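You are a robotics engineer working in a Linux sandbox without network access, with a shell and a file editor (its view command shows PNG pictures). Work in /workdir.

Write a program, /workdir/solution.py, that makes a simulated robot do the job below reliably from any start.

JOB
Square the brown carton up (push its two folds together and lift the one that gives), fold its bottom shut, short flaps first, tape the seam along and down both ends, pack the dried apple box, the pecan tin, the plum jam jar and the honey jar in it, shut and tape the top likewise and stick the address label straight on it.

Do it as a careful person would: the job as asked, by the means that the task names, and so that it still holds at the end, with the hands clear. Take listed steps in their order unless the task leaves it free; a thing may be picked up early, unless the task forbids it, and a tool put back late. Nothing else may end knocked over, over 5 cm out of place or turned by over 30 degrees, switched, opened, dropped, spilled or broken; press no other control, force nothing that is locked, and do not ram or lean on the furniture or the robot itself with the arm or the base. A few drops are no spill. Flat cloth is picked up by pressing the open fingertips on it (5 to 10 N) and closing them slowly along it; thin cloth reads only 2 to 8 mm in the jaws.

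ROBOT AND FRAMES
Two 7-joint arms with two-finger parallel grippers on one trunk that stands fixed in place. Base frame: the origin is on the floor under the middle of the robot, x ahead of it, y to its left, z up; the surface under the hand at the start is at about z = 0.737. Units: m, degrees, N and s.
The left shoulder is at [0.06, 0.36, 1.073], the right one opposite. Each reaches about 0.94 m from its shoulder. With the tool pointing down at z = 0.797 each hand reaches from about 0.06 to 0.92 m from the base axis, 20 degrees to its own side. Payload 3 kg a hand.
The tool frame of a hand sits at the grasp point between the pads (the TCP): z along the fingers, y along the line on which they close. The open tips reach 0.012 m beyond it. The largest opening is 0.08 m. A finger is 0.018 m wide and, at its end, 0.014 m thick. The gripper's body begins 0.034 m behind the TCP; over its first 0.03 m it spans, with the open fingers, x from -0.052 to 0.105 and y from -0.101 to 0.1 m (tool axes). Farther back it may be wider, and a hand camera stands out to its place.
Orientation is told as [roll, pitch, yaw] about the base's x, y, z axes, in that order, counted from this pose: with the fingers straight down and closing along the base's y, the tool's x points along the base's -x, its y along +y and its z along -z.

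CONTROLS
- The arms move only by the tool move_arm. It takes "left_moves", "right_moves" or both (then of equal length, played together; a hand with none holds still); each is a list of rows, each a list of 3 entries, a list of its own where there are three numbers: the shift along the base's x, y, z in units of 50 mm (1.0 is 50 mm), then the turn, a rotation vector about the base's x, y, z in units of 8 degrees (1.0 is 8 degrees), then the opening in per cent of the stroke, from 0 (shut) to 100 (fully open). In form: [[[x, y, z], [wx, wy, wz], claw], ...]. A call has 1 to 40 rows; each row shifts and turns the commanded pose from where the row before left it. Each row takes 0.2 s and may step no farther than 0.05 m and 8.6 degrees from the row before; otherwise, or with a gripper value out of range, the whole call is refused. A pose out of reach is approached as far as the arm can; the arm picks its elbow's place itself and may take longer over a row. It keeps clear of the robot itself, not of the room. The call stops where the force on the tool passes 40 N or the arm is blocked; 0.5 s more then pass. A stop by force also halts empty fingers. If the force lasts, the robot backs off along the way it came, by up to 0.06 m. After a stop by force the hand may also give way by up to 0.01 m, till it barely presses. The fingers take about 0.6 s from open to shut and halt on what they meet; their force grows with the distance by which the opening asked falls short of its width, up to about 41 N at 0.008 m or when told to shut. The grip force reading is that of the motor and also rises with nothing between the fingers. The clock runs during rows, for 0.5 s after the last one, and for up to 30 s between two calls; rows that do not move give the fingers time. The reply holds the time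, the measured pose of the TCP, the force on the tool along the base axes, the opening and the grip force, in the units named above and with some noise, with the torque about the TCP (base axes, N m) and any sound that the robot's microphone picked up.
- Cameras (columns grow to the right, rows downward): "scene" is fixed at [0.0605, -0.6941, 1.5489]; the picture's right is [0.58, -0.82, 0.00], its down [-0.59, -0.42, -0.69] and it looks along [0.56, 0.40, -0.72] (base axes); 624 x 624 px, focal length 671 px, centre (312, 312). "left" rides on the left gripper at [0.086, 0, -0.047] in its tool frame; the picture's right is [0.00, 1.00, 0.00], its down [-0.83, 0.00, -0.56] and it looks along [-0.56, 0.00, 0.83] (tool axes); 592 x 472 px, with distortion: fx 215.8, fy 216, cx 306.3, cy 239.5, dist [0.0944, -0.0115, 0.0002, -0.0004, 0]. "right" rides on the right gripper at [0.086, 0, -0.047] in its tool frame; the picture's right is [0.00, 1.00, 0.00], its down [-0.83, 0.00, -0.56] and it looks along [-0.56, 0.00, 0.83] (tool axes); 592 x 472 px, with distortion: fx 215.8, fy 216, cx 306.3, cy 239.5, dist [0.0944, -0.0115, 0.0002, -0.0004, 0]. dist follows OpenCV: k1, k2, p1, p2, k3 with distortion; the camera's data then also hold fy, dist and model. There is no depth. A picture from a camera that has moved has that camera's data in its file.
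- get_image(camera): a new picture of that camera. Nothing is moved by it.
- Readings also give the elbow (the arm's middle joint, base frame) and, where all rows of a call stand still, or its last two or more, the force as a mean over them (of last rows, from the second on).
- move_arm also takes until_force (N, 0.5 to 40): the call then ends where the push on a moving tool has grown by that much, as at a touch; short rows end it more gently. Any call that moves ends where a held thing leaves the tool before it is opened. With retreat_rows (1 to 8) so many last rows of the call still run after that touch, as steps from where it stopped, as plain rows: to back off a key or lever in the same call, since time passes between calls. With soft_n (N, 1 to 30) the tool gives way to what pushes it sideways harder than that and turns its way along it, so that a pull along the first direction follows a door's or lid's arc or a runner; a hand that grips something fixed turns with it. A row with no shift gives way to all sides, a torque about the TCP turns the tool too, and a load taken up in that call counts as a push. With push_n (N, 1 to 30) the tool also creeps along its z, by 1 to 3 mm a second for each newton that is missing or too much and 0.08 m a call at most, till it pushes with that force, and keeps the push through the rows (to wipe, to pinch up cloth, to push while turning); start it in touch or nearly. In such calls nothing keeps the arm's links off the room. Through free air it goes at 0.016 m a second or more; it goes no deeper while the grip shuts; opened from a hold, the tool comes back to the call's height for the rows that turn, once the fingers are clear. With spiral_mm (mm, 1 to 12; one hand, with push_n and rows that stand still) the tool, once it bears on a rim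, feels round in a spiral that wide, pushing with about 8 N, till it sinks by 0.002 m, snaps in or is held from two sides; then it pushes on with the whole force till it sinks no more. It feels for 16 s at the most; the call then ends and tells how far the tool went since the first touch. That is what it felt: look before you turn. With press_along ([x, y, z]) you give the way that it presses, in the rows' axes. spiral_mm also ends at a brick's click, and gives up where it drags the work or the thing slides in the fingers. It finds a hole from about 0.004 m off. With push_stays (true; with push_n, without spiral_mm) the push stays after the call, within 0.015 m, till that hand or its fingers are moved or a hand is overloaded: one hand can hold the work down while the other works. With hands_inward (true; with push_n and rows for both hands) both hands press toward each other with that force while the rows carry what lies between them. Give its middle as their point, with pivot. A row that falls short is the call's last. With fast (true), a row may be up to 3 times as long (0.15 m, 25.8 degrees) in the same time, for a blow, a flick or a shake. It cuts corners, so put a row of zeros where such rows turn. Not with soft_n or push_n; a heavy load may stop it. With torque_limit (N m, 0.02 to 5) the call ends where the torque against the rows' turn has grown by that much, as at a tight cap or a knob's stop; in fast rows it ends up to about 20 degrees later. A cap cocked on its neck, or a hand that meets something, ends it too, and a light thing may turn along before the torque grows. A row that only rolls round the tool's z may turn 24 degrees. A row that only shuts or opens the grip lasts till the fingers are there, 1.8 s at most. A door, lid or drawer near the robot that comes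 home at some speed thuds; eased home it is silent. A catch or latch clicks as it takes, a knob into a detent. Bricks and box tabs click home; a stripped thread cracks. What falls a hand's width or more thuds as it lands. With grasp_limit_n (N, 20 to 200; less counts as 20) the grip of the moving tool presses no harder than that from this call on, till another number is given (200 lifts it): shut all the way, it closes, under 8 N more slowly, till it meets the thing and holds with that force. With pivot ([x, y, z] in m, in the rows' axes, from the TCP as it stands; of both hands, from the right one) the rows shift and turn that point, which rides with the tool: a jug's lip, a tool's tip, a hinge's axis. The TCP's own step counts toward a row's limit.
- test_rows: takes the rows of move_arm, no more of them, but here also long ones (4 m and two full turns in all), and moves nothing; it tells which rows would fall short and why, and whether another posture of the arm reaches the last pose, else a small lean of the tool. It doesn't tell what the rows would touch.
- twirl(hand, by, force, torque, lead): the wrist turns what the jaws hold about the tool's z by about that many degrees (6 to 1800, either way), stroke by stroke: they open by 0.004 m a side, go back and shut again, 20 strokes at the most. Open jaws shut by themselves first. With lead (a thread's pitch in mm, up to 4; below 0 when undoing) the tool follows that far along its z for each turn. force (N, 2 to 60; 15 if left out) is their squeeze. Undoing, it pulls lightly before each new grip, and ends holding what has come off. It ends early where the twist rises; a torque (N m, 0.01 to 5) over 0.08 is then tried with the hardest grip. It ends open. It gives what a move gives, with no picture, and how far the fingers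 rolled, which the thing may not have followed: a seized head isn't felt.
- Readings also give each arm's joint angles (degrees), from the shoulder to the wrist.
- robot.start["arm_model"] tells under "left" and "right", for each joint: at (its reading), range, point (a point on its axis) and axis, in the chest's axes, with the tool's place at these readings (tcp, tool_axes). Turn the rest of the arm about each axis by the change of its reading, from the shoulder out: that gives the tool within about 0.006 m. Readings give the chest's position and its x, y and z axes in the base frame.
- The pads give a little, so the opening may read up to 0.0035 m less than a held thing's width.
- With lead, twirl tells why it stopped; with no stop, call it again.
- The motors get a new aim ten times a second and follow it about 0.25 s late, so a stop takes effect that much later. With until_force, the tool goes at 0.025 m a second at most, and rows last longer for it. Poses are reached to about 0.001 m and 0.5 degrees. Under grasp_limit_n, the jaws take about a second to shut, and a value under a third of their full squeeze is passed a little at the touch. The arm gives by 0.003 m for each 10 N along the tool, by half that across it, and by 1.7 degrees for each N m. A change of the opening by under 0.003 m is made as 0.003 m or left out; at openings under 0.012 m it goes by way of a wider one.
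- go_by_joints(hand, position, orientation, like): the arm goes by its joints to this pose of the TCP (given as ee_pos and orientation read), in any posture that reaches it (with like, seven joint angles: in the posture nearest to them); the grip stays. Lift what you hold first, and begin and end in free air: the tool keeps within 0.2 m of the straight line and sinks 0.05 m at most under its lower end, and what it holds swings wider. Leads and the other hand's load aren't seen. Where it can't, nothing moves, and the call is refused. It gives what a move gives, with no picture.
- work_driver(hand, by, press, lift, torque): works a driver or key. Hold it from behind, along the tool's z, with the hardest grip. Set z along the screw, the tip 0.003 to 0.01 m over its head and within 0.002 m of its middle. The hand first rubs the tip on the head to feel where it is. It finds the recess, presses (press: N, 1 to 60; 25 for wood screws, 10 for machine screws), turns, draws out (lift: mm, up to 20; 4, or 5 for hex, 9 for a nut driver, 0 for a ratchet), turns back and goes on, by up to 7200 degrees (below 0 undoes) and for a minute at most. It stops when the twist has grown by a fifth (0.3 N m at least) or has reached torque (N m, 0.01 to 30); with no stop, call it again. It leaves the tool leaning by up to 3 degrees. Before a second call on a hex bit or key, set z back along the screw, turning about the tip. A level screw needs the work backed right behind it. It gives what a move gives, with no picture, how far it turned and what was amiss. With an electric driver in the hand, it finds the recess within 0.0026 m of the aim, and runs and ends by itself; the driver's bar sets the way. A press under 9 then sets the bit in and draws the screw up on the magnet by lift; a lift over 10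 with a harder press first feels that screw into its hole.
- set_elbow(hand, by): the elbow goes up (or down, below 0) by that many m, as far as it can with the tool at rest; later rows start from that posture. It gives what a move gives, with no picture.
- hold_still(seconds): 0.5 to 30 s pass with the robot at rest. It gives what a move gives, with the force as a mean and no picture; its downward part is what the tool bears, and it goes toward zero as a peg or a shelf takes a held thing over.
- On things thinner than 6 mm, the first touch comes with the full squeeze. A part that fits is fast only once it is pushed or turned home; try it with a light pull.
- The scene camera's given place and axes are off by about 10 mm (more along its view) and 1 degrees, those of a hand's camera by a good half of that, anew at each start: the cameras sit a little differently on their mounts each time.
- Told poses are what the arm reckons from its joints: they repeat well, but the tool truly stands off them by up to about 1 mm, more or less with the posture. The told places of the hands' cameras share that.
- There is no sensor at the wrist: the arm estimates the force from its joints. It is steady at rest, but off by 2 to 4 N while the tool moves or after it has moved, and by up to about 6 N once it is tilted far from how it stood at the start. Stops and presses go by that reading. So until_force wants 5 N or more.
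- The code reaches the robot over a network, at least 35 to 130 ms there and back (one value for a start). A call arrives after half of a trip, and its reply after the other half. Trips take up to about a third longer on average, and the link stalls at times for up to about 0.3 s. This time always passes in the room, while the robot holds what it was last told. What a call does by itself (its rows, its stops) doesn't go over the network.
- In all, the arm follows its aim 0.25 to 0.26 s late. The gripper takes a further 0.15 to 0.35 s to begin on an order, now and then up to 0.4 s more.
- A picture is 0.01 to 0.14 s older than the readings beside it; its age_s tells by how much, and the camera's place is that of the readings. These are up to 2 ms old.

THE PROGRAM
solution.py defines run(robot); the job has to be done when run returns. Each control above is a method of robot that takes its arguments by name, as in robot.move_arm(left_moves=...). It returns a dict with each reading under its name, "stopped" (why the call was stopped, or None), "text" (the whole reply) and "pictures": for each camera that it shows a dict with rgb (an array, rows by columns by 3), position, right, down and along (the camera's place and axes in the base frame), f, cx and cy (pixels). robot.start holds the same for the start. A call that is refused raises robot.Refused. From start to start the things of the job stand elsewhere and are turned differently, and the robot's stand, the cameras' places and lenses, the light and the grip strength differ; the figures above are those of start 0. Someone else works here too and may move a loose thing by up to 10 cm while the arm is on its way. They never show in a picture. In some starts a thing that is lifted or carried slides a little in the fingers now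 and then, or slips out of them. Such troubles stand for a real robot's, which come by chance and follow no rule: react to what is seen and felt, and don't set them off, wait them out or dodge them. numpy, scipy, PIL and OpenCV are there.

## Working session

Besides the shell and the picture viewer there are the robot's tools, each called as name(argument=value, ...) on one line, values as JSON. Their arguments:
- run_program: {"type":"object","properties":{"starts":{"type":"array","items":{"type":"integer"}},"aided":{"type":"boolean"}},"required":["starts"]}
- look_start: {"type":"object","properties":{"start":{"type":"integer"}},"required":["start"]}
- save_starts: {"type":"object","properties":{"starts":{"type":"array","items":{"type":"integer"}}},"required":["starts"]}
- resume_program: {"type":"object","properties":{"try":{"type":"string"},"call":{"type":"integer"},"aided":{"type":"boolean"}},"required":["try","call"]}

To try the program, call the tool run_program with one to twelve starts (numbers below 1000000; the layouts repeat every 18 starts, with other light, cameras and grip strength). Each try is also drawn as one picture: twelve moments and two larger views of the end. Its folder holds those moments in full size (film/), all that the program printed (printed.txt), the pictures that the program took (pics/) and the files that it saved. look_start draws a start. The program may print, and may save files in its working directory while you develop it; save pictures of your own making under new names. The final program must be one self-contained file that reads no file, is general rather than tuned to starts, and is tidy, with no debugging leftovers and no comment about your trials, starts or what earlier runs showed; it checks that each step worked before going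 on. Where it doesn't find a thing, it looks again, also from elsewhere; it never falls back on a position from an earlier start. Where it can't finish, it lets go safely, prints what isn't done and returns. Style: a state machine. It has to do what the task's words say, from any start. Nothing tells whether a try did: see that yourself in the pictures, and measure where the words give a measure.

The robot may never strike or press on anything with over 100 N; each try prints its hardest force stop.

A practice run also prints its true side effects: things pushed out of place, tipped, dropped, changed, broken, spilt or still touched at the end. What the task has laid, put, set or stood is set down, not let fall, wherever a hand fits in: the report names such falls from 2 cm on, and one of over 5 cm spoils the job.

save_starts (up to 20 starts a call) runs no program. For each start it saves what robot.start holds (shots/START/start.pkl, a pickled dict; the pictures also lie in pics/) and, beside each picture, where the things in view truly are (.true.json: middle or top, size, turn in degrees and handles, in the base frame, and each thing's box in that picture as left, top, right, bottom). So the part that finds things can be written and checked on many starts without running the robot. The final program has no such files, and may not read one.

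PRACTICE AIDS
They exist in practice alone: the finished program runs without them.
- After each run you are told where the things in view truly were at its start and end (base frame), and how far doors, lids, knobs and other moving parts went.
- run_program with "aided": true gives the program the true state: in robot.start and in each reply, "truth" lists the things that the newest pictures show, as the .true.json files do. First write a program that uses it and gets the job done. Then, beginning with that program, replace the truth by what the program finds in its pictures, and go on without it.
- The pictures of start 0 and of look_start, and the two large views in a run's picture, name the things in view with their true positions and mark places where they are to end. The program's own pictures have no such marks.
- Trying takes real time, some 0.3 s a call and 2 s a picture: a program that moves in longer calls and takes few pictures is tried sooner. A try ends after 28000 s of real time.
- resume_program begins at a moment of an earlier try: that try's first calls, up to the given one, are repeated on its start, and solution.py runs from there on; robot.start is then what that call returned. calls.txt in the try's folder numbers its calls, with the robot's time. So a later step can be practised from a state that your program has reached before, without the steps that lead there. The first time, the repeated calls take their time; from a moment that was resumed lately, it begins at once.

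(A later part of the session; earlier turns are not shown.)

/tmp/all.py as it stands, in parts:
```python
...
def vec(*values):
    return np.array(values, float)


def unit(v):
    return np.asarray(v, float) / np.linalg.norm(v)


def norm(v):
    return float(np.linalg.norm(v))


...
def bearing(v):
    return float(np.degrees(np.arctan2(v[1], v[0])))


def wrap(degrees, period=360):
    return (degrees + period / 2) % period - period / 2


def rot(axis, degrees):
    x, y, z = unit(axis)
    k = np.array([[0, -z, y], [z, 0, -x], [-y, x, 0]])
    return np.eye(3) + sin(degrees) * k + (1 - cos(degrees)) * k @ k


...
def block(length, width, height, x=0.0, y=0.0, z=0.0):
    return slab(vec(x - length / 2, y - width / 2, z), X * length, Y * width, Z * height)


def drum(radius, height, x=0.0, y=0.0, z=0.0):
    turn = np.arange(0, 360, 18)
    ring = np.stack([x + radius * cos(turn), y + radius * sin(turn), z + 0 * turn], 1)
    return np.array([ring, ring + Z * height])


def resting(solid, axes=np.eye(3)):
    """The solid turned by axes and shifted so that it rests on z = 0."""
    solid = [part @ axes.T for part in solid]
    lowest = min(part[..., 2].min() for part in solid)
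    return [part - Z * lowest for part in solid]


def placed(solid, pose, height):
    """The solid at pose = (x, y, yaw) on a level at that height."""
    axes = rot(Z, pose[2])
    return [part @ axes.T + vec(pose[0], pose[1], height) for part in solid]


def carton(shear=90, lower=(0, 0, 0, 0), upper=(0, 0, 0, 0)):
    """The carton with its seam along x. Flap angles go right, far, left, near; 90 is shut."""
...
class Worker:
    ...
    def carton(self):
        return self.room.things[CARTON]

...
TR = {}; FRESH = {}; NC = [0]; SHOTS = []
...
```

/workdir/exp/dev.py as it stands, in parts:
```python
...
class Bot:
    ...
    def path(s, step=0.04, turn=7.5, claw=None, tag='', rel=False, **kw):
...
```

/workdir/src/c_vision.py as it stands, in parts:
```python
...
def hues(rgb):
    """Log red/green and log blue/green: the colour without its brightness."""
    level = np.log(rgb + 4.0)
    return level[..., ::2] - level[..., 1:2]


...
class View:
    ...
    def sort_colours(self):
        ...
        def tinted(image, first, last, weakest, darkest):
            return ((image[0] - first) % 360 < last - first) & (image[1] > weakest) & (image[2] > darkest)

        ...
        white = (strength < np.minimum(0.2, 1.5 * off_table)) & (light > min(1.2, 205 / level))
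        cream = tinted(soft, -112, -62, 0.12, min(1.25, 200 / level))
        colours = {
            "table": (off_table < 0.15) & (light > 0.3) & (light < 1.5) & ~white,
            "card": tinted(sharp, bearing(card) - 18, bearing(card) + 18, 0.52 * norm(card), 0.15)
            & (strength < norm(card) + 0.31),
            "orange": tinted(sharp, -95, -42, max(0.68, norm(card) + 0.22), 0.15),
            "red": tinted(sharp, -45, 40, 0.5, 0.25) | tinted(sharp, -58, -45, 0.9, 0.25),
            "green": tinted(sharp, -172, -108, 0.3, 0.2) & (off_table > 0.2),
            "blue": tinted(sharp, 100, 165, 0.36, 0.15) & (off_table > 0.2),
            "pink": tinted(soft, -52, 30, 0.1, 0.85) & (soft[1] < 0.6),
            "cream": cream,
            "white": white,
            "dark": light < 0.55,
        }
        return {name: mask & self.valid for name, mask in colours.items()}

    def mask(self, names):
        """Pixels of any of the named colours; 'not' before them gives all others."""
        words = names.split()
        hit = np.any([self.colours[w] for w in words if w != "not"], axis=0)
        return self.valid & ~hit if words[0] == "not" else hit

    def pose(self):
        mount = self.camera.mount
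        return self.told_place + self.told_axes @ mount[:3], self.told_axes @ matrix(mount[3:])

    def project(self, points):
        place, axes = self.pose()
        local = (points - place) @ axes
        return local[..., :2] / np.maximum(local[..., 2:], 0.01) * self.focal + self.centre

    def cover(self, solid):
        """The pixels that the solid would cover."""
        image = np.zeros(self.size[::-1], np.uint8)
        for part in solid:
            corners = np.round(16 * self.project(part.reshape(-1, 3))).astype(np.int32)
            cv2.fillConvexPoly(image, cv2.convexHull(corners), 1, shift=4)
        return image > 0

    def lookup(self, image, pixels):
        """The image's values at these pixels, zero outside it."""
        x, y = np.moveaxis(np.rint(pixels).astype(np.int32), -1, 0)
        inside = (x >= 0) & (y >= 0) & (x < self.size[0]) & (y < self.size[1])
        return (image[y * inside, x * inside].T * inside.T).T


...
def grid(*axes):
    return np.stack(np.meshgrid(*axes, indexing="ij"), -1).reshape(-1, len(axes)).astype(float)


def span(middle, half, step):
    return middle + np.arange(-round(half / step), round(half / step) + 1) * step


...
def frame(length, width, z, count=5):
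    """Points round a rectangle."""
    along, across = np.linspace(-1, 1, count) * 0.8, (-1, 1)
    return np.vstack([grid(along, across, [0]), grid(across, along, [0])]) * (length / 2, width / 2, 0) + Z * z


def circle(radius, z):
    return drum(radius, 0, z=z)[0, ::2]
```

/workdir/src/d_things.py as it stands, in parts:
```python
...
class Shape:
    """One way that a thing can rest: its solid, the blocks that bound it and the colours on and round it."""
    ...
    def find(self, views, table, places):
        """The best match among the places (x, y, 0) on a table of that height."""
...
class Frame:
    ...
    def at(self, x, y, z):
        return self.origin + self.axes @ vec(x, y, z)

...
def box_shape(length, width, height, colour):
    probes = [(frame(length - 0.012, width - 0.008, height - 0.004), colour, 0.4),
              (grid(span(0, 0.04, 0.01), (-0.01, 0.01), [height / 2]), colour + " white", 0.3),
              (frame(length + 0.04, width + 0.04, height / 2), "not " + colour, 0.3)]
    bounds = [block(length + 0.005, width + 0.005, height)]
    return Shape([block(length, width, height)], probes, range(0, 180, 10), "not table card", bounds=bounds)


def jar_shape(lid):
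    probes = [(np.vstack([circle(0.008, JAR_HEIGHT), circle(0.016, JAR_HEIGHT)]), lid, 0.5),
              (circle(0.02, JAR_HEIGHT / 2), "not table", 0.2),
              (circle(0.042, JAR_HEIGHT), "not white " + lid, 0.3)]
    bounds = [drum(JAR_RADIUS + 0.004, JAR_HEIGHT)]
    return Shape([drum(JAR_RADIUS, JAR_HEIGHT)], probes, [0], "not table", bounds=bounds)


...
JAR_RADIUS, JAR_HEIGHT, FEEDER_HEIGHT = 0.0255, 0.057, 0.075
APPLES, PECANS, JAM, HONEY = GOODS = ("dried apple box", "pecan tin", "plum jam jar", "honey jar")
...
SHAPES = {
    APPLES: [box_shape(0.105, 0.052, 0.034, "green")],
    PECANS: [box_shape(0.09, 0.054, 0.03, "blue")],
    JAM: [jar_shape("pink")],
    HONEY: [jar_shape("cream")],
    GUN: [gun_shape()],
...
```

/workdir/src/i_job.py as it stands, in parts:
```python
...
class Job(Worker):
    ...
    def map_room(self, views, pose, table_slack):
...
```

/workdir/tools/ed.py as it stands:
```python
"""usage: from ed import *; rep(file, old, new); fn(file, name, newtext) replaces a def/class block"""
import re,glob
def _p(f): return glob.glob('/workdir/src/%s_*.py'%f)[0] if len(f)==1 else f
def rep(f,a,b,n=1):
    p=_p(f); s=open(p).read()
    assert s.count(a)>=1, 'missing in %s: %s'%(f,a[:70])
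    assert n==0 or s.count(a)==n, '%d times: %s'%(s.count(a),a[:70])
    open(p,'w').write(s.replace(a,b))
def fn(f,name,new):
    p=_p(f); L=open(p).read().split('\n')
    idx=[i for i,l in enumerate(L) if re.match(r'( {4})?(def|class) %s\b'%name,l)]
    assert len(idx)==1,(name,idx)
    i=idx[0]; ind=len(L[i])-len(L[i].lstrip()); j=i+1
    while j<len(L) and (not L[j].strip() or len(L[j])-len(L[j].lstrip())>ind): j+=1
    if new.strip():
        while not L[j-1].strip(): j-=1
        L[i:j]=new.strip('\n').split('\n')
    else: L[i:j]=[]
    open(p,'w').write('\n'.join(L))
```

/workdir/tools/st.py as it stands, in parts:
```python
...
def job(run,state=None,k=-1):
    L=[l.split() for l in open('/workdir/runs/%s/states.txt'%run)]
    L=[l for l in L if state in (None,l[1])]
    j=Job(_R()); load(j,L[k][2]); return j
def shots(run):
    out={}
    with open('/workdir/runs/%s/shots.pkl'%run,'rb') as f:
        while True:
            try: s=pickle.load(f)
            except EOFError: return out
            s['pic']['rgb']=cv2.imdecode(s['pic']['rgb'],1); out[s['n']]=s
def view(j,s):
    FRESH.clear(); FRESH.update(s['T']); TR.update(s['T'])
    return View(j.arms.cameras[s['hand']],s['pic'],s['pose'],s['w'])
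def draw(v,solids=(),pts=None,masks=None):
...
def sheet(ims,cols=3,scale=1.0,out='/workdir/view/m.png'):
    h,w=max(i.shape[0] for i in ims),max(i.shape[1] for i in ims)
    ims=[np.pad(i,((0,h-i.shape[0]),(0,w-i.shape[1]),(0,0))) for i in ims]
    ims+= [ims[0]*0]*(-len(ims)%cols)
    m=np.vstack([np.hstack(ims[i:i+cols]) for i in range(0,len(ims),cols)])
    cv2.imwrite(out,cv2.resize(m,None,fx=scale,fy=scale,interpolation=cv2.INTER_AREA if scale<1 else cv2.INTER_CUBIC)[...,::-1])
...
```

run_program(starts=[1001,1004,1008], aided=true)

```text
start 1001: the program ran to its end; ended at 213 s after 97 calls; force stops 0; side effects: pp apples was dropped, not set down; pp honey was dropped, not set down; dried apple box was let fall 6 cm into its place; pecan tin was let fall 5 cm into its place; honey jar was let fall 12 cm into its place; picture: runs/069_start1001/film.png
truly, at the start (base frame, m): brown carton middle [0.65, -0.242, 0.733], turned -114.0 degrees; dried apple box middle [0.519, 0.06, 0.748], turned -152.0 degrees; brown carton inside top [0.61, -0.224, 0.82], turned -114.0 degrees; pecan tin middle [0.591, 0.176, 0.746], turned 160.0 degrees; plum jam jar middle [0.589, -0.051, 0.76], turned 137.0 degrees; honey jar middle [0.479, 0.164, 0.76], turned 37.0 degrees; address label middle [0.762, -0.025, 0.806], turned -83.0 degrees; label feeder middle [0.788, -0.022, 0.769], turned -83.0 degrees; brown carton back bottom flap middle [0.494, -0.358, 0.743], turned to 0.0 degrees (shut 90.0, open 0.0); brown carton front bottom flap middle [0.565, -0.203, 0.733], turned to 0.0 degrees (shut 90.0, open 0.0); brown carton left bottom flap middle [0.583, -0.173, 0.74], turned to 0.0 degrees (shut 90.0, open 0.0); brown carton right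 bottom flap middle [0.483, -0.391, 0.736], turned to -0.0 degrees (shut 90.0, open 0.0); brown carton back wall middle [0.58, -0.397, 0.743], turned to 178.0 degrees (shut 90.0, open 0.0); brown carton left wall middle [0.665, -0.21, 0.74], turned to 2.0 degrees (shut 90.0, open 0.0); brown carton right wall middle [0.565, -0.429, 0.736], turned to 2.0 degrees (shut 90.0, open 0.0); brown carton back top flap middle [0.665, -0.436, 0.743], turned to 0.0 degrees (shut 90.0, open 0.0)
truly, at the end (base frame, m): brown carton middle [0.65, -0.242, 0.733], turned -114.0 degrees; dried apple box middle [0.584, 0.049, 0.748], turned 89.0 degrees; brown carton inside top [0.61, -0.224, 0.82], turned -114.0 degrees; pecan tin middle [0.671, 0.182, 0.746], turned 92.0 degrees; plum jam jar middle [0.529, -0.06, 0.757], turned -90.0 degrees; honey jar middle [0.66, 0.0, 0.757], turned 90.0 degrees; address label middle [0.762, -0.025, 0.806], turned -83.0 degrees; brown carton left bottom flap middle [0.583, -0.173, 0.74], turned to 0.0 degrees (shut 90.0, open 0.0); brown carton front bottom flap middle [0.565, -0.203, 0.733], turned to 0.0 degrees (shut 90.0, open 0.0); brown carton left wall middle [0.665, -0.21, 0.74], turned to 2.0 degrees (shut 90.0, open 0.0); label feeder middle [0.788, -0.022, 0.769], turned -83.0 degrees; brown carton left top flap middle [0.747, -0.247, 0.74], turned to 0.0 degrees (shut 90.0, open 0.0); brown carton front top flap middle [0.736, -0.281, 0.733], turned to 0.0 degrees (shut 90.0, open 0.0); brown carton back bottom flap middle [0.494, -0.358, 0.743], turned to 0.0 degrees (shut 90.0, open 0.0)
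truly, parts that move: brown carton back bottom flap turns from 90 (shut) to 0 (open) degrees: 0 at the start, 0 to 0 on the way, 0 at the end; brown carton front bottom flap turns from 90 (shut) to 0 (open) degrees: 0 at the start, 0 to 0 on the way, 0 at the end; brown carton left bottom flap turns from 90 (shut) to 0 (open) degrees: 0 at the start, 0 to 0 on the way, 0 at the end; brown carton right bottom flap turns from 90 (shut) to 0 (open) degrees: -0 at the start, -0 to -0 on the way, -0 at the end; brown carton back wall turns from 90 (shut) to 0 (open) degrees: 178 at the start, 178 to 178 on the way, 178 at the end; brown carton left wall turns from 90 (shut) to 0 (open) degrees: 2 at the start, 2 to 2 on the way, 2 at the end; brown carton right wall turns from 90 (shut) to 0 (open) degrees: 2 at the start, 2 to 2 on the way, 2 at the end; brown carton back top flap turns from 90 (shut) to 0 (open) degrees: 0 at the start, 0 to 0 on the way, 0 at the end

start 1004: the program ran to its end; ended at 210 s after 96 calls; force stops 1, the hardest at 47 N; side effects: pp honey was dropped, not set down; dried apple box was let fall 5 cm into its place; pecan tin was let fall 5 cm into its place; plum jam jar was let fall 3 cm into its place; honey jar was let fall 14 cm into its place; picture: runs/069_start1004/film.png
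truly, at the start (base frame, m): brown carton middle [0.48, -0.347, 0.746], turned -83.0 degrees; dried apple box middle [0.462, 0.089, 0.761], turned -113.0 degrees; brown carton inside top [0.436, -0.353, 0.832], turned -83.0 degrees; pecan tin middle [0.577, -0.002, 0.759], turned 118.0 degrees; plum jam jar middle [0.489, -0.14, 0.772], turned -73.0 degrees; honey jar middle [0.435, -0.057, 0.772], turned -179.0 degrees; address label middle [0.701, -0.041, 0.819], turned -99.0 degrees; label feeder middle [0.727, -0.045, 0.781], turned -99.0 degrees; brown carton back bottom flap middle [0.407, -0.527, 0.756], turned to 0.0 degrees (shut 90.0, open 0.0); brown carton front bottom flap middle [0.387, -0.358, 0.746], turned to 0.0 degrees (shut 90.0, open 0.0); brown carton back wall middle [0.5, -0.516, 0.756], turned to 178.0 degrees (shut 90.0, open 0.0); brown carton left bottom flap middle [0.386, -0.323, 0.753], turned to 0.0 degrees (shut 90.0, open 0.0); brown carton left wall middle [0.476, -0.312, 0.753], turned to 2.0 degrees (shut 90.0, open 0.0); brown carton back top flap middle [0.594, -0.504, 0.756], turned to 0.0 degrees (shut 90.0, open 0.0); brown carton front top flap middle [0.573, -0.336, 0.746], turned to 0.0 degrees (shut 90.0, open 0.0); brown carton left top flap middle [0.565, -0.301, 0.753], turned to 0.0 degrees (shut 90.0, open 0.0)
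truly, at the end (base frame, m): brown carton middle [0.48, -0.347, 0.746], turned -83.0 degrees; dried apple box middle [0.503, 0.119, 0.761], turned -88.0 degrees; brown carton inside top [0.436, -0.353, 0.832], turned -83.0 degrees; pecan tin middle [0.738, 0.092, 0.759], turned -23.0 degrees; plum jam jar middle [0.527, -0.141, 0.77], turned 90.0 degrees; honey jar middle [0.499, -0.06, 0.77], turned -90.0 degrees; address label middle [0.701, -0.041, 0.819], turned -99.0 degrees; label feeder middle [0.727, -0.045, 0.781], turned -99.0 degrees; brown carton left top flap middle [0.565, -0.301, 0.753], turned to 0.0 degrees (shut 90.0, open 0.0); brown carton left wall middle [0.476, -0.312, 0.753], turned to 2.0 degrees (shut 90.0, open 0.0); brown carton front top flap middle [0.573, -0.336, 0.746], turned to 0.0 degrees (shut 90.0, open 0.0)
truly, parts that move: brown carton back bottom flap turns from 90 (shut) to 0 (open) degrees: 0 at the start, 0 to 0 on the way, 0 at the end; brown carton front bottom flap turns from 90 (shut) to 0 (open) degrees: 0 at the start, 0 to 0 on the way, 0 at the end; brown carton back wall turns from 90 (shut) to 0 (open) degrees: 178 at the start, 178 to 178 on the way, 178 at the end; brown carton left bottom flap turns from 90 (shut) to 0 (open) degrees: 0 at the start, 0 to 0 on the way, 0 at the end; brown carton left wall turns from 90 (shut) to 0 (open) degrees: 2 at the start, 2 to 2 on the way, 2 at the end; brown carton back top flap turns from 90 (shut) to 0 (open) degrees: 0 at the start, 0 to 0 on the way, 0 at the end; brown carton front top flap turns from 90 (shut) to 0 (open) degrees: 0 at the start, 0 to 0 on the way, 0 at the end; brown carton left top flap turns from 90 (shut) to 0 (open) degrees: 0 at the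 start, 0 to 0 on the way, 0 at the end

start 1008: the program ran to its end; ended at 220 s after 100 calls; force stops 0; side effects: pp honey was dropped, not set down; dried apple box was let fall 5 cm into its place; honey jar was let fall 14 cm into its place; picture: runs/069_start1008/film.png
truly, at the start (base frame, m): brown carton middle [0.626, -0.223, 0.751], turned -100.0 degrees; dried apple box middle [0.572, 0.027, 0.766], turned -103.0 degrees; brown carton inside top [0.582, -0.215, 0.838], turned -100.0 degrees; pecan tin middle [0.679, 0.162, 0.764], turned -87.0 degrees; plum jam jar middle [0.661, 0.063, 0.778], turned 106.0 degrees; honey jar middle [0.492, 0.071, 0.778], turned 81.0 degrees; address label middle [0.788, 0.063, 0.824], turned -72.0 degrees; brown carton left wall middle [0.632, -0.189, 0.758], turned to 2.0 degrees (shut 90.0, open 0.0); brown carton back wall middle [0.596, -0.39, 0.761], turned to 178.0 degrees (shut 90.0, open 0.0); brown carton front bottom flap middle [0.533, -0.207, 0.751], turned to 0.0 degrees (shut 90.0, open 0.0); brown carton left bottom flap middle [0.543, -0.173, 0.758], turned to 0.0 degrees (shut 90.0, open 0.0); brown carton back bottom flap middle [0.503, -0.374, 0.761], turned to 0.0 degrees (shut 90.0, open 0.0); brown carton front top flap middle [0.718, -0.24, 0.751], turned to 0.0 degrees (shut 90.0, open 0.0); brown carton left top flap middle [0.72, -0.205, 0.758], turned to 0.0 degrees (shut 90.0, open 0.0); brown carton right wall middle [0.59, -0.425, 0.754], turned to 2.0 degrees (shut 90.0, open 0.0); brown carton back top flap middle [0.688, -0.407, 0.761], turned to 0.0 degrees (shut 90.0, open 0.0)
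truly, at the end (base frame, m): 
truly, parts that move: brown carton left wall turns from 90 (shut) to 0 (open) degrees: 2 at the start, 2 to 2 on the way, 2 at the end; brown carton back wall turns from 90 (shut) to 0 (open) degrees: 178 at the start, 178 to 178 on the way, 178 at the end; brown carton front bottom flap turns from 90 (shut) to 0 (open) degrees: 0 at the start, 0 to 0 on the way, 0 at the end; brown carton left bottom flap turns from 90 (shut) to 0 (open) degrees: 0 at the start, 0 to 0 on the way, 0 at the end; brown carton back bottom flap turns from 90 (shut) to 0 (open) degrees: 0 at the start, 0 to 0 on the way, 0 at the end; brown carton front top flap turns from 90 (shut) to 0 (open) degrees: 0 at the start, 0 to 0 on the way, 0 at the end; brown carton left top flap turns from 90 (shut) to 0 (open) degrees: 0 at the start, 0 to 0 on the way, 0 at the end; brown carton right wall turns from 90 (shut) to 0 (open) degrees: 2 at the start, 2 to 2 on the way, 2 at the end
```

```bash
cd /workdir && grep -h -E '^(now|TR |CRASH)' runs/069_*/log.txt | cut -c1-120; grep ' pic' runs/069_start1001/log.txt | tail -9 | tr '\n' ' '; cat > /tmp/a.py <<'E'
exec(open('/workdir/tools/st.py').read())
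ims=[]
for r in ('069_start1001','069_start1004','069_start1008'):
    j=job(r); S=shots(r); K=sorted(S)[-9:]
    for k,name in ((K[4],JAM),(K[5],JAM),(K[6],HONEY),(K[7],HONEY),(K[8],HONEY)):
        v=view(j,S[k]); c=v.project(vec(*TR[name]['centre'])).astype(int); h=70 if k in (K[5],K[7]) else 40
        im=np.pad(draw(v),((99,99),(99,99),(0,0)))[c[1]+99-h:c[1]+99+h,c[0]+99-h:c[0]+99+h]
        ims.append(cv2.resize(im,(200,200),interpolation=cv2.INTER_CUBIC))
sheet(ims,5)
E
python3 /tmp/a.py
```

```text
now plum jam jar [0.529, -0.06, 0.757] -90.0 90 [0.051, 0.051, 0.057]
now honey jar [0.66, 0.0, 0.757] 90.0 90 [0.051, 0.051, 0.057]
now dried apple box [0.584, 0.049, 0.748] 89.0 0 [0.105, 0.052, 0.034]
now pecan tin [0.671, 0.182, 0.746] 92.0 0 [0.09, 0.054, 0.03]
now plum jam jar [0.527, -0.141, 0.77] 90.0 90 [0.051, 0.051, 0.057]
now honey jar [0.499, -0.06, 0.77] -90.0 90 [0.051, 0.051, 0.057]
now dried apple box [0.516, 0.119, 0.761] -87.0 0 [0.105, 0.052, 0.034]
now pecan tin [0.738, 0.092, 0.759] -23.0 0 [0.09, 0.054, 0.03]
now plum jam jar [0.54, 0.219, 0.775] 92.0 90 [0.051, 0.051, 0.057]
now honey jar [0.62, 0.129, 0.775] 140.0 90 [0.051, 0.051, 0.057]
now dried apple box [0.554, 0.037, 0.766] 96.0 0 [0.105, 0.052, 0.034]
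now pecan tin [0.656, 0.248, 0.882] 62.0 81 [0.09, 0.054, 0.03]
#79 pic left #81 pic left #83 pic left #85 pic left #87 pic left #89 pic left #91 pic left #93 pic left #97 pic right Traceback (most recent call last):
  File "/tmp/a.py", line 8, in <module>
    ims.append(cv2.resize(im,(200,200),interpolation=cv2.INTER_CUBIC))
               ~~~~~~~~~~^^^^^^^^^^^^^^^^^^^^^^^^^^^^^^^^^^^^^^^^^^^^
cv2.error: OpenCV(4.12.0) /io/opencv/modules/imgproc/src/resize.cpp:4208: error: (-215:Assertion failed) !ssize.empty() in function 'resize'
```

View /workdir/view/m.png

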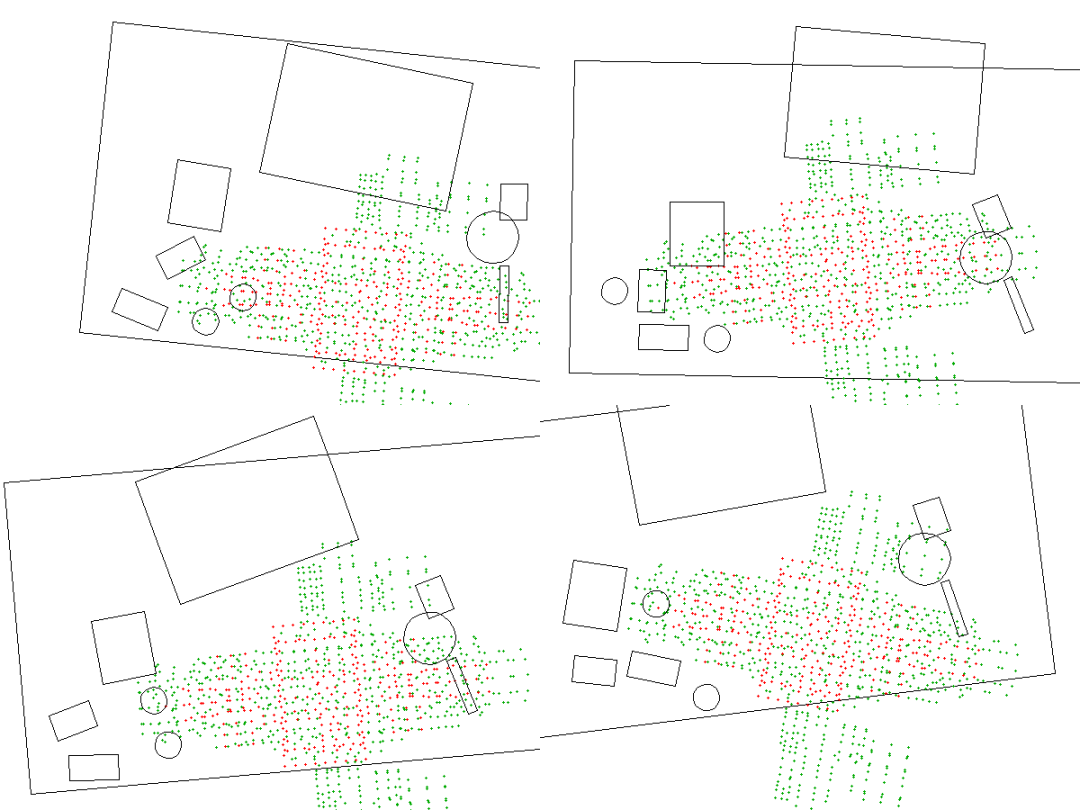

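```bash
cd /workdir && cat > /tmp/a.py <<'E'
exec(open('/workdir/tools/st.py').read())
ims=[]
for r in ('069_start1001','069_start1004','069_start1008'):
    j=job(r); S=shots(r); K=sorted(S)[-9:]
    for name in (JAM,HONEY): print(r,name,[(n,s['T'][name]['centre'][:2]) for n,s in S.items() if name in s['T'] and s['T'][name]['tilt']>45][::4])
    for k,name in ((K[4],JAM),(K[5],JAM),(K[6],HONEY),(K[7],HONEY),(K[8],HONEY)):
        v=view(j,S[k]); c=np.clip(v.project(vec(*TR[name]['centre'])).astype(int),0,470); h=70 if k in (K[5],K[7]) else 40
        im=np.pad(draw(v),((99,99),(99,99),(0,0)))[c[1]+99-h:c[1]+99+h,c[0]+99-h:c[0]+99+h]
        ims.append(cv2.resize(im,(200,200),interpolation=cv2.INTER_CUBIC))
sheet(ims,5)
E
python3 /tmp/a.py
```

```text
069_start1001 plum jam jar [(38, [0.529, -0.06]), (65, [0.529, -0.06]), (81, [0.529, -0.06]), (89, [0.529, -0.06])]
069_start1001 honey jar [(50, [0.66, 0.0]), (77, [0.66, 0.0]), (85, [0.66, 0.0]), (93, [0.66, 0.0])]
069_start1004 plum jam jar [(39, [0.527, -0.141]), (64, [0.527, -0.141]), (80, [0.527, -0.141]), (88, [0.527, -0.141])]
069_start1004 honey jar [(52, [0.499, -0.06]), (76, [0.499, -0.06]), (84, [0.499, -0.06]), (92, [0.499, -0.06])]
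069_start1008 plum jam jar [(37, [0.54, 0.219]), (66, [0.54, 0.219])]
069_start1008 honey jar [(50, [0.62, 0.129]), (71, [0.62, 0.129])]
```

View /workdir/view/m.png

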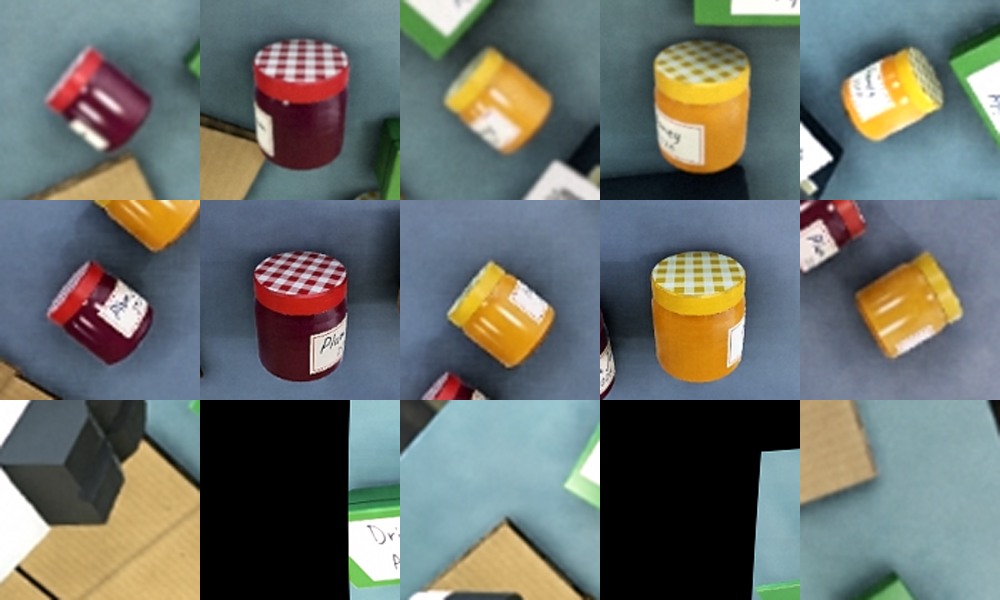

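```bash
cd /workdir && grep -v -E 'pic|see ' runs/069_start1008/log.txt | tail -32 | cut -c1-260 | head -24; grep -B1 -A2 'passed its' runs/069_start1004/log.txt | cut -c1-200
```

```text
#63 >look L 442,40,1001 F-0,-2,-2 w80 M0.4,-0.8,0.6 lw2  !! left hand out of reach, approached as far as the arm can: row 1
    joints 131,58,-62,148,74,-33,-75
#64 >look L 509,44,1019 F-0,-1,-0 w80 lw2  
#65 >look L 510,44,1018 F0,-1,-1 w80 lw2  !! left hand out of reach, approached as far as the arm can: row 1
    joints 72,22,-43,102,17,86,2
now dried apple box [0.554, 0.037, 0.766] 96.0 0 [0.105, 0.052, 0.034]
#67 >take L 677,184,855 F-0,-2,0 w80 lw2 c626,-223,751 y-100 t0 
#69 >take L 701,222,843 F0,0,1 w80 lw2 c626,-223,751 y-100 t0 
#70 >take L 700,222,843 F2,-1,-0 w80 lw2 c626,-223,751 y-100 t0 !! left hand out of reach, approached as far as the arm can: row 1
    joints 7,36,0,103,40,46,65
#72 >take L 701,208,828 F2,-1,0 w67 lw2  
#73 take L 700,180,776 F1,1,1 w67 lw2  
#74 take L 700,180,776 F0,1,2 w54 lw2  
#75 take L 701,194,802 F2,-2,-4 w54 lw2  
drop pecan tin [0.6 0.2 0.8] 28.000000000000007
#76 >lay_out L 639,240,887 F-3,-3,0 w54 M0.5,-0.2,0.7 lw2  
#77 lay_out L 640,240,886 F-3,-3,2 w54 M0.5,-0.1,0.7 e49 lw2  !! stopped in row 2 (left hand): the force on the tool changed by as much as was asked; the commanded pose now lies on the row's line, as far along as the tool got
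#78 release L 640,240,886 F-2,-4,1 w80 M0.4,-0.5,0.7   
#79 lay_out L 560,240,1001 F-2,-2,-4 w80 M0.3,-0.9,0.3   
#80 >look L 630,244,1018 F0,-1,-1 w80   
now pecan tin [0.656, 0.248, 0.882] 62.0 81 [0.09, 0.054, 0.03]
#82 >look L 541,52,1064 F-2,-1,-0 w80   
#84 >look L 537,38,870 F1,-1,-0 w80   
#86 >look L 642,263,1065 F-0,0,-1 w80   
#59 >lay_out L 480,120,882 F-2,0,-0 w51 M-0.0,-0.2,-0.5  c480,-347,746 y-83 t0 
#60 lay_out L 478,119,836 F-7,1,5 w51 M0.1,0.3,-0.4 e5 lw2 c480,-347,746 y-83 t0 !! stopped in row 6 (left hand): the force on the tool passed its limit at 47 N (the readings are from after the stop);
#61 release L 480,120,835 F-1,1,6 w80 M0.3,0.4,-0.3 lw2 c480,-347,746 y-83 t0 
#62 lay_out L 402,120,995 F-1,-0,1 w80 M0.1,-0.3,-0.5  c480,-347,746 y-83 t0 
```

```bash
cd /workdir && cat > /tmp/a.py <<'E'
exec(open('/workdir/tools/st.py').read())
ims=[];P={}
for r in ('068_start1003','068_start1007','068_start1012','068_start1063','068_start1070','068_start1072'):
    j=job(r,'fold_top_short'); S=shots(r)
    K=[k for k,s in S.items() if s['state']=='pack' and s['hand']=='right' and s['tag']=='look' and s['pose'][0][2]<1.06]
    P[r]=K
    v=view(j,S[K[-1]]); ims.append(draw(v)[110:370,160:450])
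print(P)
sheet(ims,3,1.1)
E
python3 /tmp/a.py
```

```text
{'068_start1003': [296, 324, 358, 392], '068_start1007': [289, 317, 339, 361], '068_start1012': [316, 356, 391, 425], '068_start1063': [323, 363, 385, 407], '068_start1070': [329, 369, 391, 412], '068_start1072': [281, 325, 359, 381]}
```

View /workdir/view/m.png

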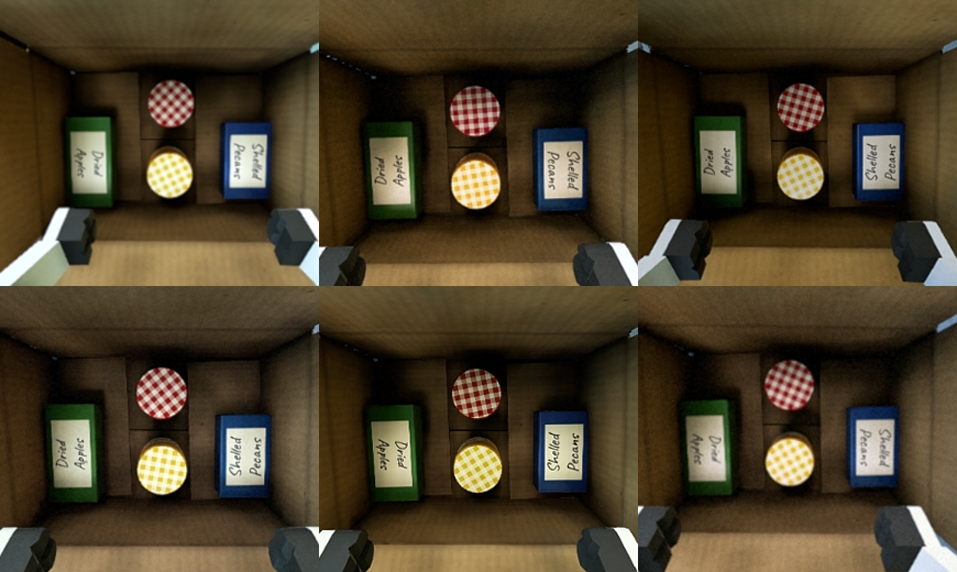

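```bash
cd /workdir && cat > tools/inside.py <<'E'
exec(open('/workdir/tools/st.py').read())
P={'068_start1003': [296, 324, 358, 392], '068_start1007': [289, 317, 339, 361], '068_start1012': [316, 356, 391, 425], '068_start1063': [323, 363, 385, 407], '068_start1070': [329, 369, 391, 412], '068_start1072': [281, 325, 359, 381]}
PAL=dict(table=(90,150,170),card=(170,130,70),orange=(255,120,0),cream=(255,255,0),pink=(255,150,200),red=(255,0,0),green=(0,200,0),blue=(0,0,255),white=(255,255,255))
def classes(v):
    im=np.full(v.rgb.shape,110,np.uint8); im[v.colours['dark']]=40; im[~v.valid]=0
    for k,c in PAL.items():
        if k in v.colours: im[v.colours[k]]=c
    return im
E
cat > /tmp/a.py <<'E'
exec(open('/workdir/tools/inside.py').read())
ims=[]
for r,K in P.items():
    j=job(r,'fold_top_short'); S=shots(r)
    v=view(j,S[K[-1]]); ims.append(classes(v)[110:370,160:450])
    soft=cv2.GaussianBlur(v.rgb,(0,0),2.5); sh=cv2.GaussianBlur(v.rgb,(0,0),.8); o=''
    for nm,p,im in (('apple',(-.093,.018,.04),sh),('pecan',(.093,.012,.036),sh),('jam',(0,.04,.06),soft),('honey',(0,-.032,.06),soft),('floor',(.06,.05,.008),soft),('wall',(0,.085,.08),soft),('lab',(-.08,-.02,.04),sh)):
        c=v.lookup(im,v.project(j.carton.at(*p)[None]))[0]; h=hues(c); o+=' %s %d/%.2f/%d'%(nm,bearing(h),norm(h),c.mean())
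    print(o)
sheet(ims,3,1.1)
E
python3 /tmp/a.py
```

```text
 apple -126/1.34/36 pecan 133/0.81/51 jam -14/0.35/127 honey -84/0.32/215 floor -71/0.75/30 wall -69/0.72/32 lab -105/0.08/193
 apple -113/1.88/14 pecan 144/0.98/35 jam -7/0.56/101 honey -72/0.47/193 floor -71/0.92/23 wall -70/0.99/31 lab -64/0.15/186
 apple -116/1.18/33 pecan 121/0.32/73 jam -14/0.53/80 honey -78/0.38/164 floor -69/0.85/46 wall -71/0.93/25 lab -76/0.09/167
 apple -119/0.89/50 pecan 147/1.11/49 jam -9/0.39/134 honey -83/0.42/206 floor -59/0.47/44 wall -57/0.50/36 lab -101/0.09/219
 apple -117/1.94/16 pecan 140/0.64/39 jam -32/0.50/94 honey -83/0.62/173 floor -70/0.78/29 wall -70/0.87/29 lab -79/0.19/182
 apple -116/1.81/20 pecan 136/0.84/45 jam -9/0.33/141 honey -75/0.36/204 floor -63/0.63/33 wall -63/0.76/28 lab -55/0.07/178
```

View /workdir/view/m.png

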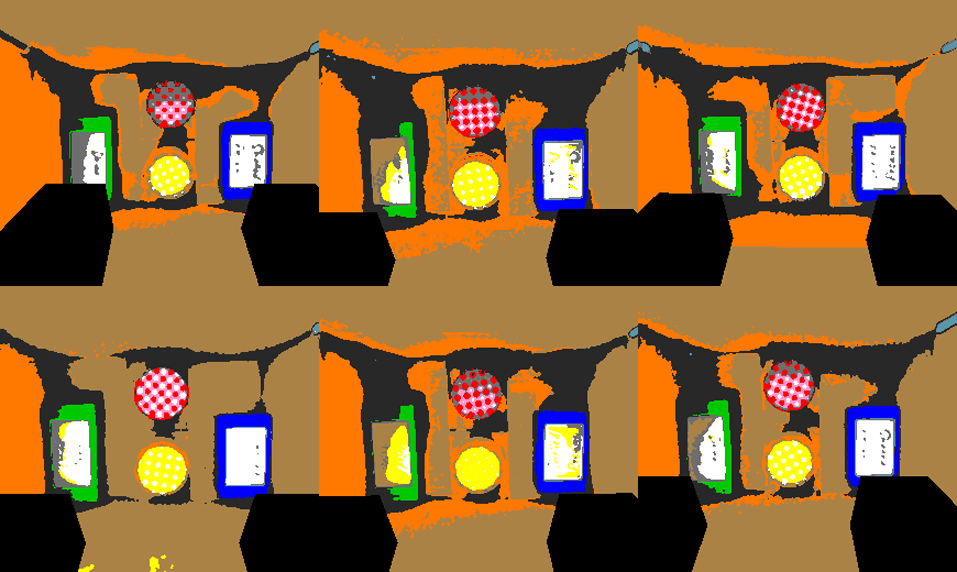

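```bash
cd /workdir && cat > /tmp/e.py <<'E'
import sys; sys.path.insert(0,'/workdir/tools')
from ed import *
rep('c','''"green": tinted(sharp, -172, -108, 0.3, 0.2)''','''"green": tinted(sharp, -172, -108, 0.3, 0.09)''')
rep('c','''            "pink": tinted''','''            "plum": tinted(sharp, -20, 48, 0.5, 0.09),
            "pink": tinted''')
rep('c','''    def mask(self, names):''','''    def into(self, solid):
        """Within an open carton, let its shaded card stand in for the table."""
        shade = self.cover(solid) & self.mask("dark") & self.mask("not green blue plum")
        self.colours["table"] |= shade
        self.colours["orange"] &= ~shade

    def mask(self, names):''')
fn('d','jar_shape','''
def jar_shape(top):
    probes = [(np.vstack([circle(0.008, JAR_HEIGHT), circle(0.016, JAR_HEIGHT)]), top, 0.5),
              (circle(0.02, JAR_HEIGHT / 2), "not table", 0.2),
              (circle(0.042, JAR_HEIGHT), "not white " + top, 0.3)]
    bounds = [drum(JAR_RADIUS + 0.004, JAR_HEIGHT)]
    return Shape([drum(JAR_RADIUS, JAR_HEIGHT)], probes, [0], "not table", bounds=bounds)


def lying_jar_shape(colour):
    probes = [(frame(0.044, 0.036, JAR_RADIUS), colour, 0.4), (circle(0.012, JAR_RADIUS), colour + " white cream", 0.3),
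              (circle(0.052, JAR_RADIUS), "not " + colour, 0.3)]
    solid = resting([drum(JAR_RADIUS, JAR_HEIGHT, z=-JAR_HEIGHT / 2)], rot(Y, 90))
    return Shape(solid, probes, range(0, 180, 10), "not table", bounds=[block(0.062, 0.056, 2 * JAR_RADIUS)])
''')
rep('d','''    APPLES: [box_shape(0.105, 0.052, 0.034, "green")],
    PECANS: [box_shape(0.09, 0.054, 0.03, "blue")],
    JAM: [jar_shape("pink")],
    HONEY: [jar_shape("cream")],''','''    APPLES: [box_shape(0.105, 0.052, 0.034, "green"), box_shape(0.105, 0.034, 0.052, "green")],
    PECANS: [box_shape(0.09, 0.054, 0.03, "blue"), box_shape(0.09, 0.03, 0.054, "blue")],
    JAM: [jar_shape("pink"), lying_jar_shape("plum"), jar_shape("plum")],
    HONEY: [jar_shape("cream"), lying_jar_shape("orange"), jar_shape("orange")],''')
E
python3 /tmp/e.py; cat > tools/tip.py <<'E'
exec(open('/workdir/tools/inside.py').read())
def row(j,v,name,t):
    c=vec(*t['centre'])*(1,1,0); pl=grid(span(c[0]+.003,.06,.01),span(c[1]-.004,.06,.01),[0])
    F=[s.find([v],j.room.table,pl) for s in SHAPES[name]]; k=int(t['tilt']>45); f=F[k]
    return '%s(%d,%d)'%('/'.join('%d'%(100*f.trust) for f in F),1000*norm(f.pose[:2]-c[:2]),0 if k==0 and 'jar' in name else wrap(f.yaw-t['yaw']+90*k,180))
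if 'in' in sys.argv:
  for r,K in P.items():
    j=job(r,'fold_top_short'); S=shots(r); o=[]
    for name,k in zip(GOODS,K):
        v=view(j,S[k]); v.into(j.carton.blocks); o.append(row(j,v,name,TR[name]))
    print(r,*o)
if 'ly' in sys.argv:
  for r in ('069_start1001','069_start1004','069_start1008'):
    j=job(r); S=shots(r)
    for name in (JAM,HONEY):
        o=[]
        for n,s in S.items():
            t=s['T'].get(name)
            if t and t['tilt']>45:
                v=view(j,s); c=vec(*t['centre'])-v.pose()[0]
                if unit(c)[2]<-.75 and v.lookup(v.valid,v.project(vec(*t['centre'])[None]))[0]: o.append(row(j,v,name,t))
        print(r,name,*o)
E
python3 tools/tip.py in ly
```

```text
068_start1003 57/81(10,0) 69/65(5,2) 83/38/59(0,0) 86/33/39(0,0)
068_start1007 59/59(2,-7) 77/70(3,0) 90/38/76(1,0) 85/50/42(0,0)
068_start1012 70/76(2,0) 77/66(4,0) 92/49/77(1,0) 85/39/38(0,0)
068_start1063 74/73(4,-1) 81/68(3,0) 100/40/63(1,0) 85/40/42(0,0)
068_start1070 51/57(0,-6) 70/64(4,0) 61/21/32(2,0) 83/47/45(0,0)
068_start1072 66/62(1,-6) 75/64(5,0) 94/38/79(1,0) 86/33/39(0,0)
069_start1001 plum jam jar 48/80/72(1,-2) 40/85/69(1,1) 23/70/64(4,1) 34/82/66(0,1) 45/85/65(1,4) 29/55/62(16,1) 59/78/69(2,1) 39/65/68(9,0) 35/79/70(1,-3) 25/75/51(1,0) 48/57/67(12,53)
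069_start1001 honey jar 70/82/72(3,1) 43/77/61(7,0) 63/87/64(5,0) 26/58/30(4,12) 75/75/79(4,0) 64/83/58(4,9) 34/57/55(14,0) 54/85/60(11,-1)
069_start1004 plum jam jar 51/77/69(7,-87) 40/50/49(24,43) 37/83/65(12,0) 59/60/55(5,73) 53/87/72(9,0) 36/76/64(11,-1) 50/89/63(11,-4) 54/88/66(4,0)
069_start1004 honey jar 45/90/77(9,1) 29/59/63(20,83) 28/39/23(12,-2) 28/83/65(13,-6) 59/95/74(7,0) 39/77/66(12,3) 52/93/65(9,1) 30/72/63(11,-1) 43/93/67(4,1)
069_start1008 plum jam jar 59/88/63(4,0) 49/82/55(8,0) 50/80/43(11,1)
069_start1008 honey jar 52/84/57(3,0) 35/60/56(7,80) 26/58/53(21,2)
```

```bash
cd /workdir && cat > /tmp/a.py <<'E'
exec(open('/workdir/tools/inside.py').read())
ims=[]
for r in ('069_start1004',):
    j=job(r); S=shots(r)
    for name in (JAM,HONEY):
        for n,s in list(S.items())[-9:]:
            t=s['T'].get(name)
            if t and t['tilt']>45:
                v=view(j,s); c=vec(*t['centre'])-v.pose()[0]
                if unit(c)[2]<-.75 and v.lookup(v.valid,v.project(vec(*t['centre'])[None]))[0]:
                    c=vec(*t['centre']); pl=grid(span(c[0]+.003,.06,.01),span(c[1]-.004,.06,.01),[0])
                    f=SHAPES[name][1].find([v],j.room.table,pl); p=v.project(c).astype(int); h=int(12/norm(c-v.pose()[0]))
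                    im=np.pad(draw(v,[placed(f.shape.solid,f.pose,j.room.table)],c[None]),((99,99),(99,99),(0,0)))[p[1]+99-h:p[1]+99+h,p[0]+99-h:p[0]+99+h]
                    ims.append(cv2.resize(im,(160,160),interpolation=cv2.INTER_CUBIC)); print(n,(f.pose[:2]-c[:2])*1000,end=' ')
sheet(ims,6)
E
python3 /tmp/a.py
```

```text
Traceback (most recent call last):
  File "/tmp/a.py", line 9, in <module>
    v=view(j,s); c=vec(*t['centre'])-v.pose()[0]
  File "<string>", line 22, in view
  File "/tmp/all.py", line 204, in __init__
    camera.balance(self.lookup(cv2.blur(rgb, (5, 5)), pixels)[self.lookup(self.valid, pixels)])
    ~~~~~~~~~~~~~~^^^^^^^^^^^^^^^^^^^^^^^^^^^^^^^^^^^^^^^^^^^^^^^^^^^^^^^^^^^^^^^^^^^^^^^^^^^^^
  File "/tmp/all.py", line 179, in balance
    card, table = commonest(hue[warmth > 0.26]), commonest(hue[warmth < 0.1])
                  ~~~~~~~~~^^^^^^^^^^^^^^^^^^^^
  File "/tmp/all.py", line 162, in commonest
    raise Trouble("the table and the carton are not in view")
Trouble: the table and the carton are not in view
```

View /workdir/view/m.png

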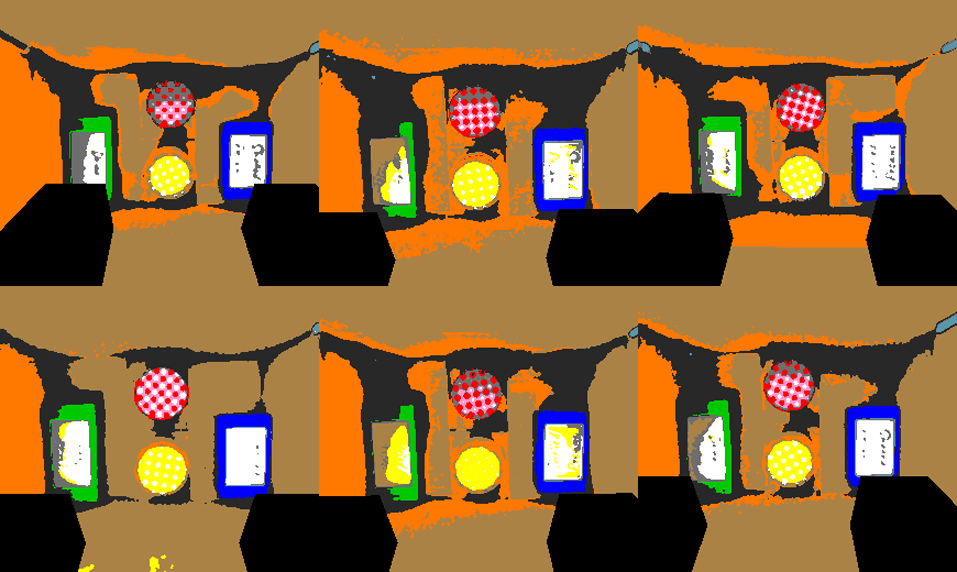

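```bash
cd /workdir && cat >> tools/st.py <<'E'
def calibrated(run):
    global log
    keep,log=log,lambda *a:0
    j=job(run,'survey'); S=shots(run); V=[view(j,s) for s in list(S.values())[:8]]
    T=list(S.values())[3]['T']; c=(vec(*T['brown carton']['centre'])+T['brown carton back wall']['centre'])/2
    j.room.table=TR['pecan tin']['foot_top_z'][0]; j.map_room(V,[c[0],c[1],T['brown carton']['yaw']],.0001); log=keep; return j
E
sed -i "s/    j=job(r); S=shots(r)/    j=calibrated(r); S=shots(r)/" tools/tip.py; cat >> tools/tip.py <<'E'
if 'up' in sys.argv:
  import collections; R=collections.defaultdict(list)
  for d in sorted(glob.glob('/workdir/runs/068_*')):
    r=os.path.basename(d); j=job(r)
    for n,s in shots(r).items():
        if s['state'] not in ('lay_out','pack','flip'): continue
        v=view(j,s)
        for name in GOODS:
            t=s['T'].get(name)
            if not t or abs(t['foot_top_z'][0]-j.room.table)>.002: continue
            c=vec(*t['centre'])-v.pose()[0]
            if unit(c)[2]<-.8 and v.lookup(cv2.erode(v.valid*np.uint8(1),np.ones((31,31))),v.project(vec(*t['centre'])[None]))[0]:
                R[name].append([int(x) for x in row(j,v,name,t).split('(')[0].split('/')])
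  for k,a in R.items():
    a=np.array(a); print(k,len(a),'upright',np.percentile(a[:,0],[0,3,10,50]),'lead',np.percentile(a[:,0]-a[:,1:].max(1),[0,3,10,50]))
E
python3 tools/tip.py ly up
```

```text
069_start1001 plum jam jar 51/88/75(1,-1) 49/84/68(2,0) 26/73/64(3,3) 39/80/61(0,-4) 53/57/67(9,62) 24/71/62(3,0) 54/82/66(1,0) 36/78/69(2,0) 29/84/69(1,0) 26/65/53(5,88) 46/92/69(2,0)
069_start1001 honey jar 64/87/66(1,-1) 34/81/61(0,0) 18/70/32(5,-85) 63/91/64(0,1) 35/82/37(2,-2) 74/88/78(1,0) 61/90/63(1,0) 30/65/57(1,0) 50/85/59(1,-3)
069_start1004 plum jam jar 53/89/71(2,0) 28/44/41(16,-9) 38/71/64(0,11) 44/59/51(1,-89) 53/87/66(1,1) 36/61/65(4,-30) 50/88/60(1,2) 51/87/66(0,-1)
069_start1004 honey jar 44/90/77(1,0) 30/80/66(1,-1) 30/62/60(10,86) 28/63/60(2,-21) 31/88/52(0,0) 62/95/76(2,1) 41/79/64(3,2) 53/93/64(1,1) 25/82/70(1,0) 44/92/73(0,0)
069_start1008 plum jam jar 59/81/53(1,0) 40/90/58(3,0) 56/54/41(2,-84)
069_start1008 honey jar 50/87/55(1,0) 31/88/55(2,1) 32/61/53(14,-1)
plum jam jar 100 upright [68. 71. 84. 93.] lead [11.  23.8 27.9 41.5]
dried apple box 83 upright [63. 77. 83. 90.] lead [ 5.  12.5 16.2 25. ]
pecan tin 107 upright [28. 34. 78. 90.] lead [-12.   -7.6  16.   29. ]
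honey jar 111 upright [44.  52.9 70.  98. ] lead [-6.   3.3 18.  40. ]
```

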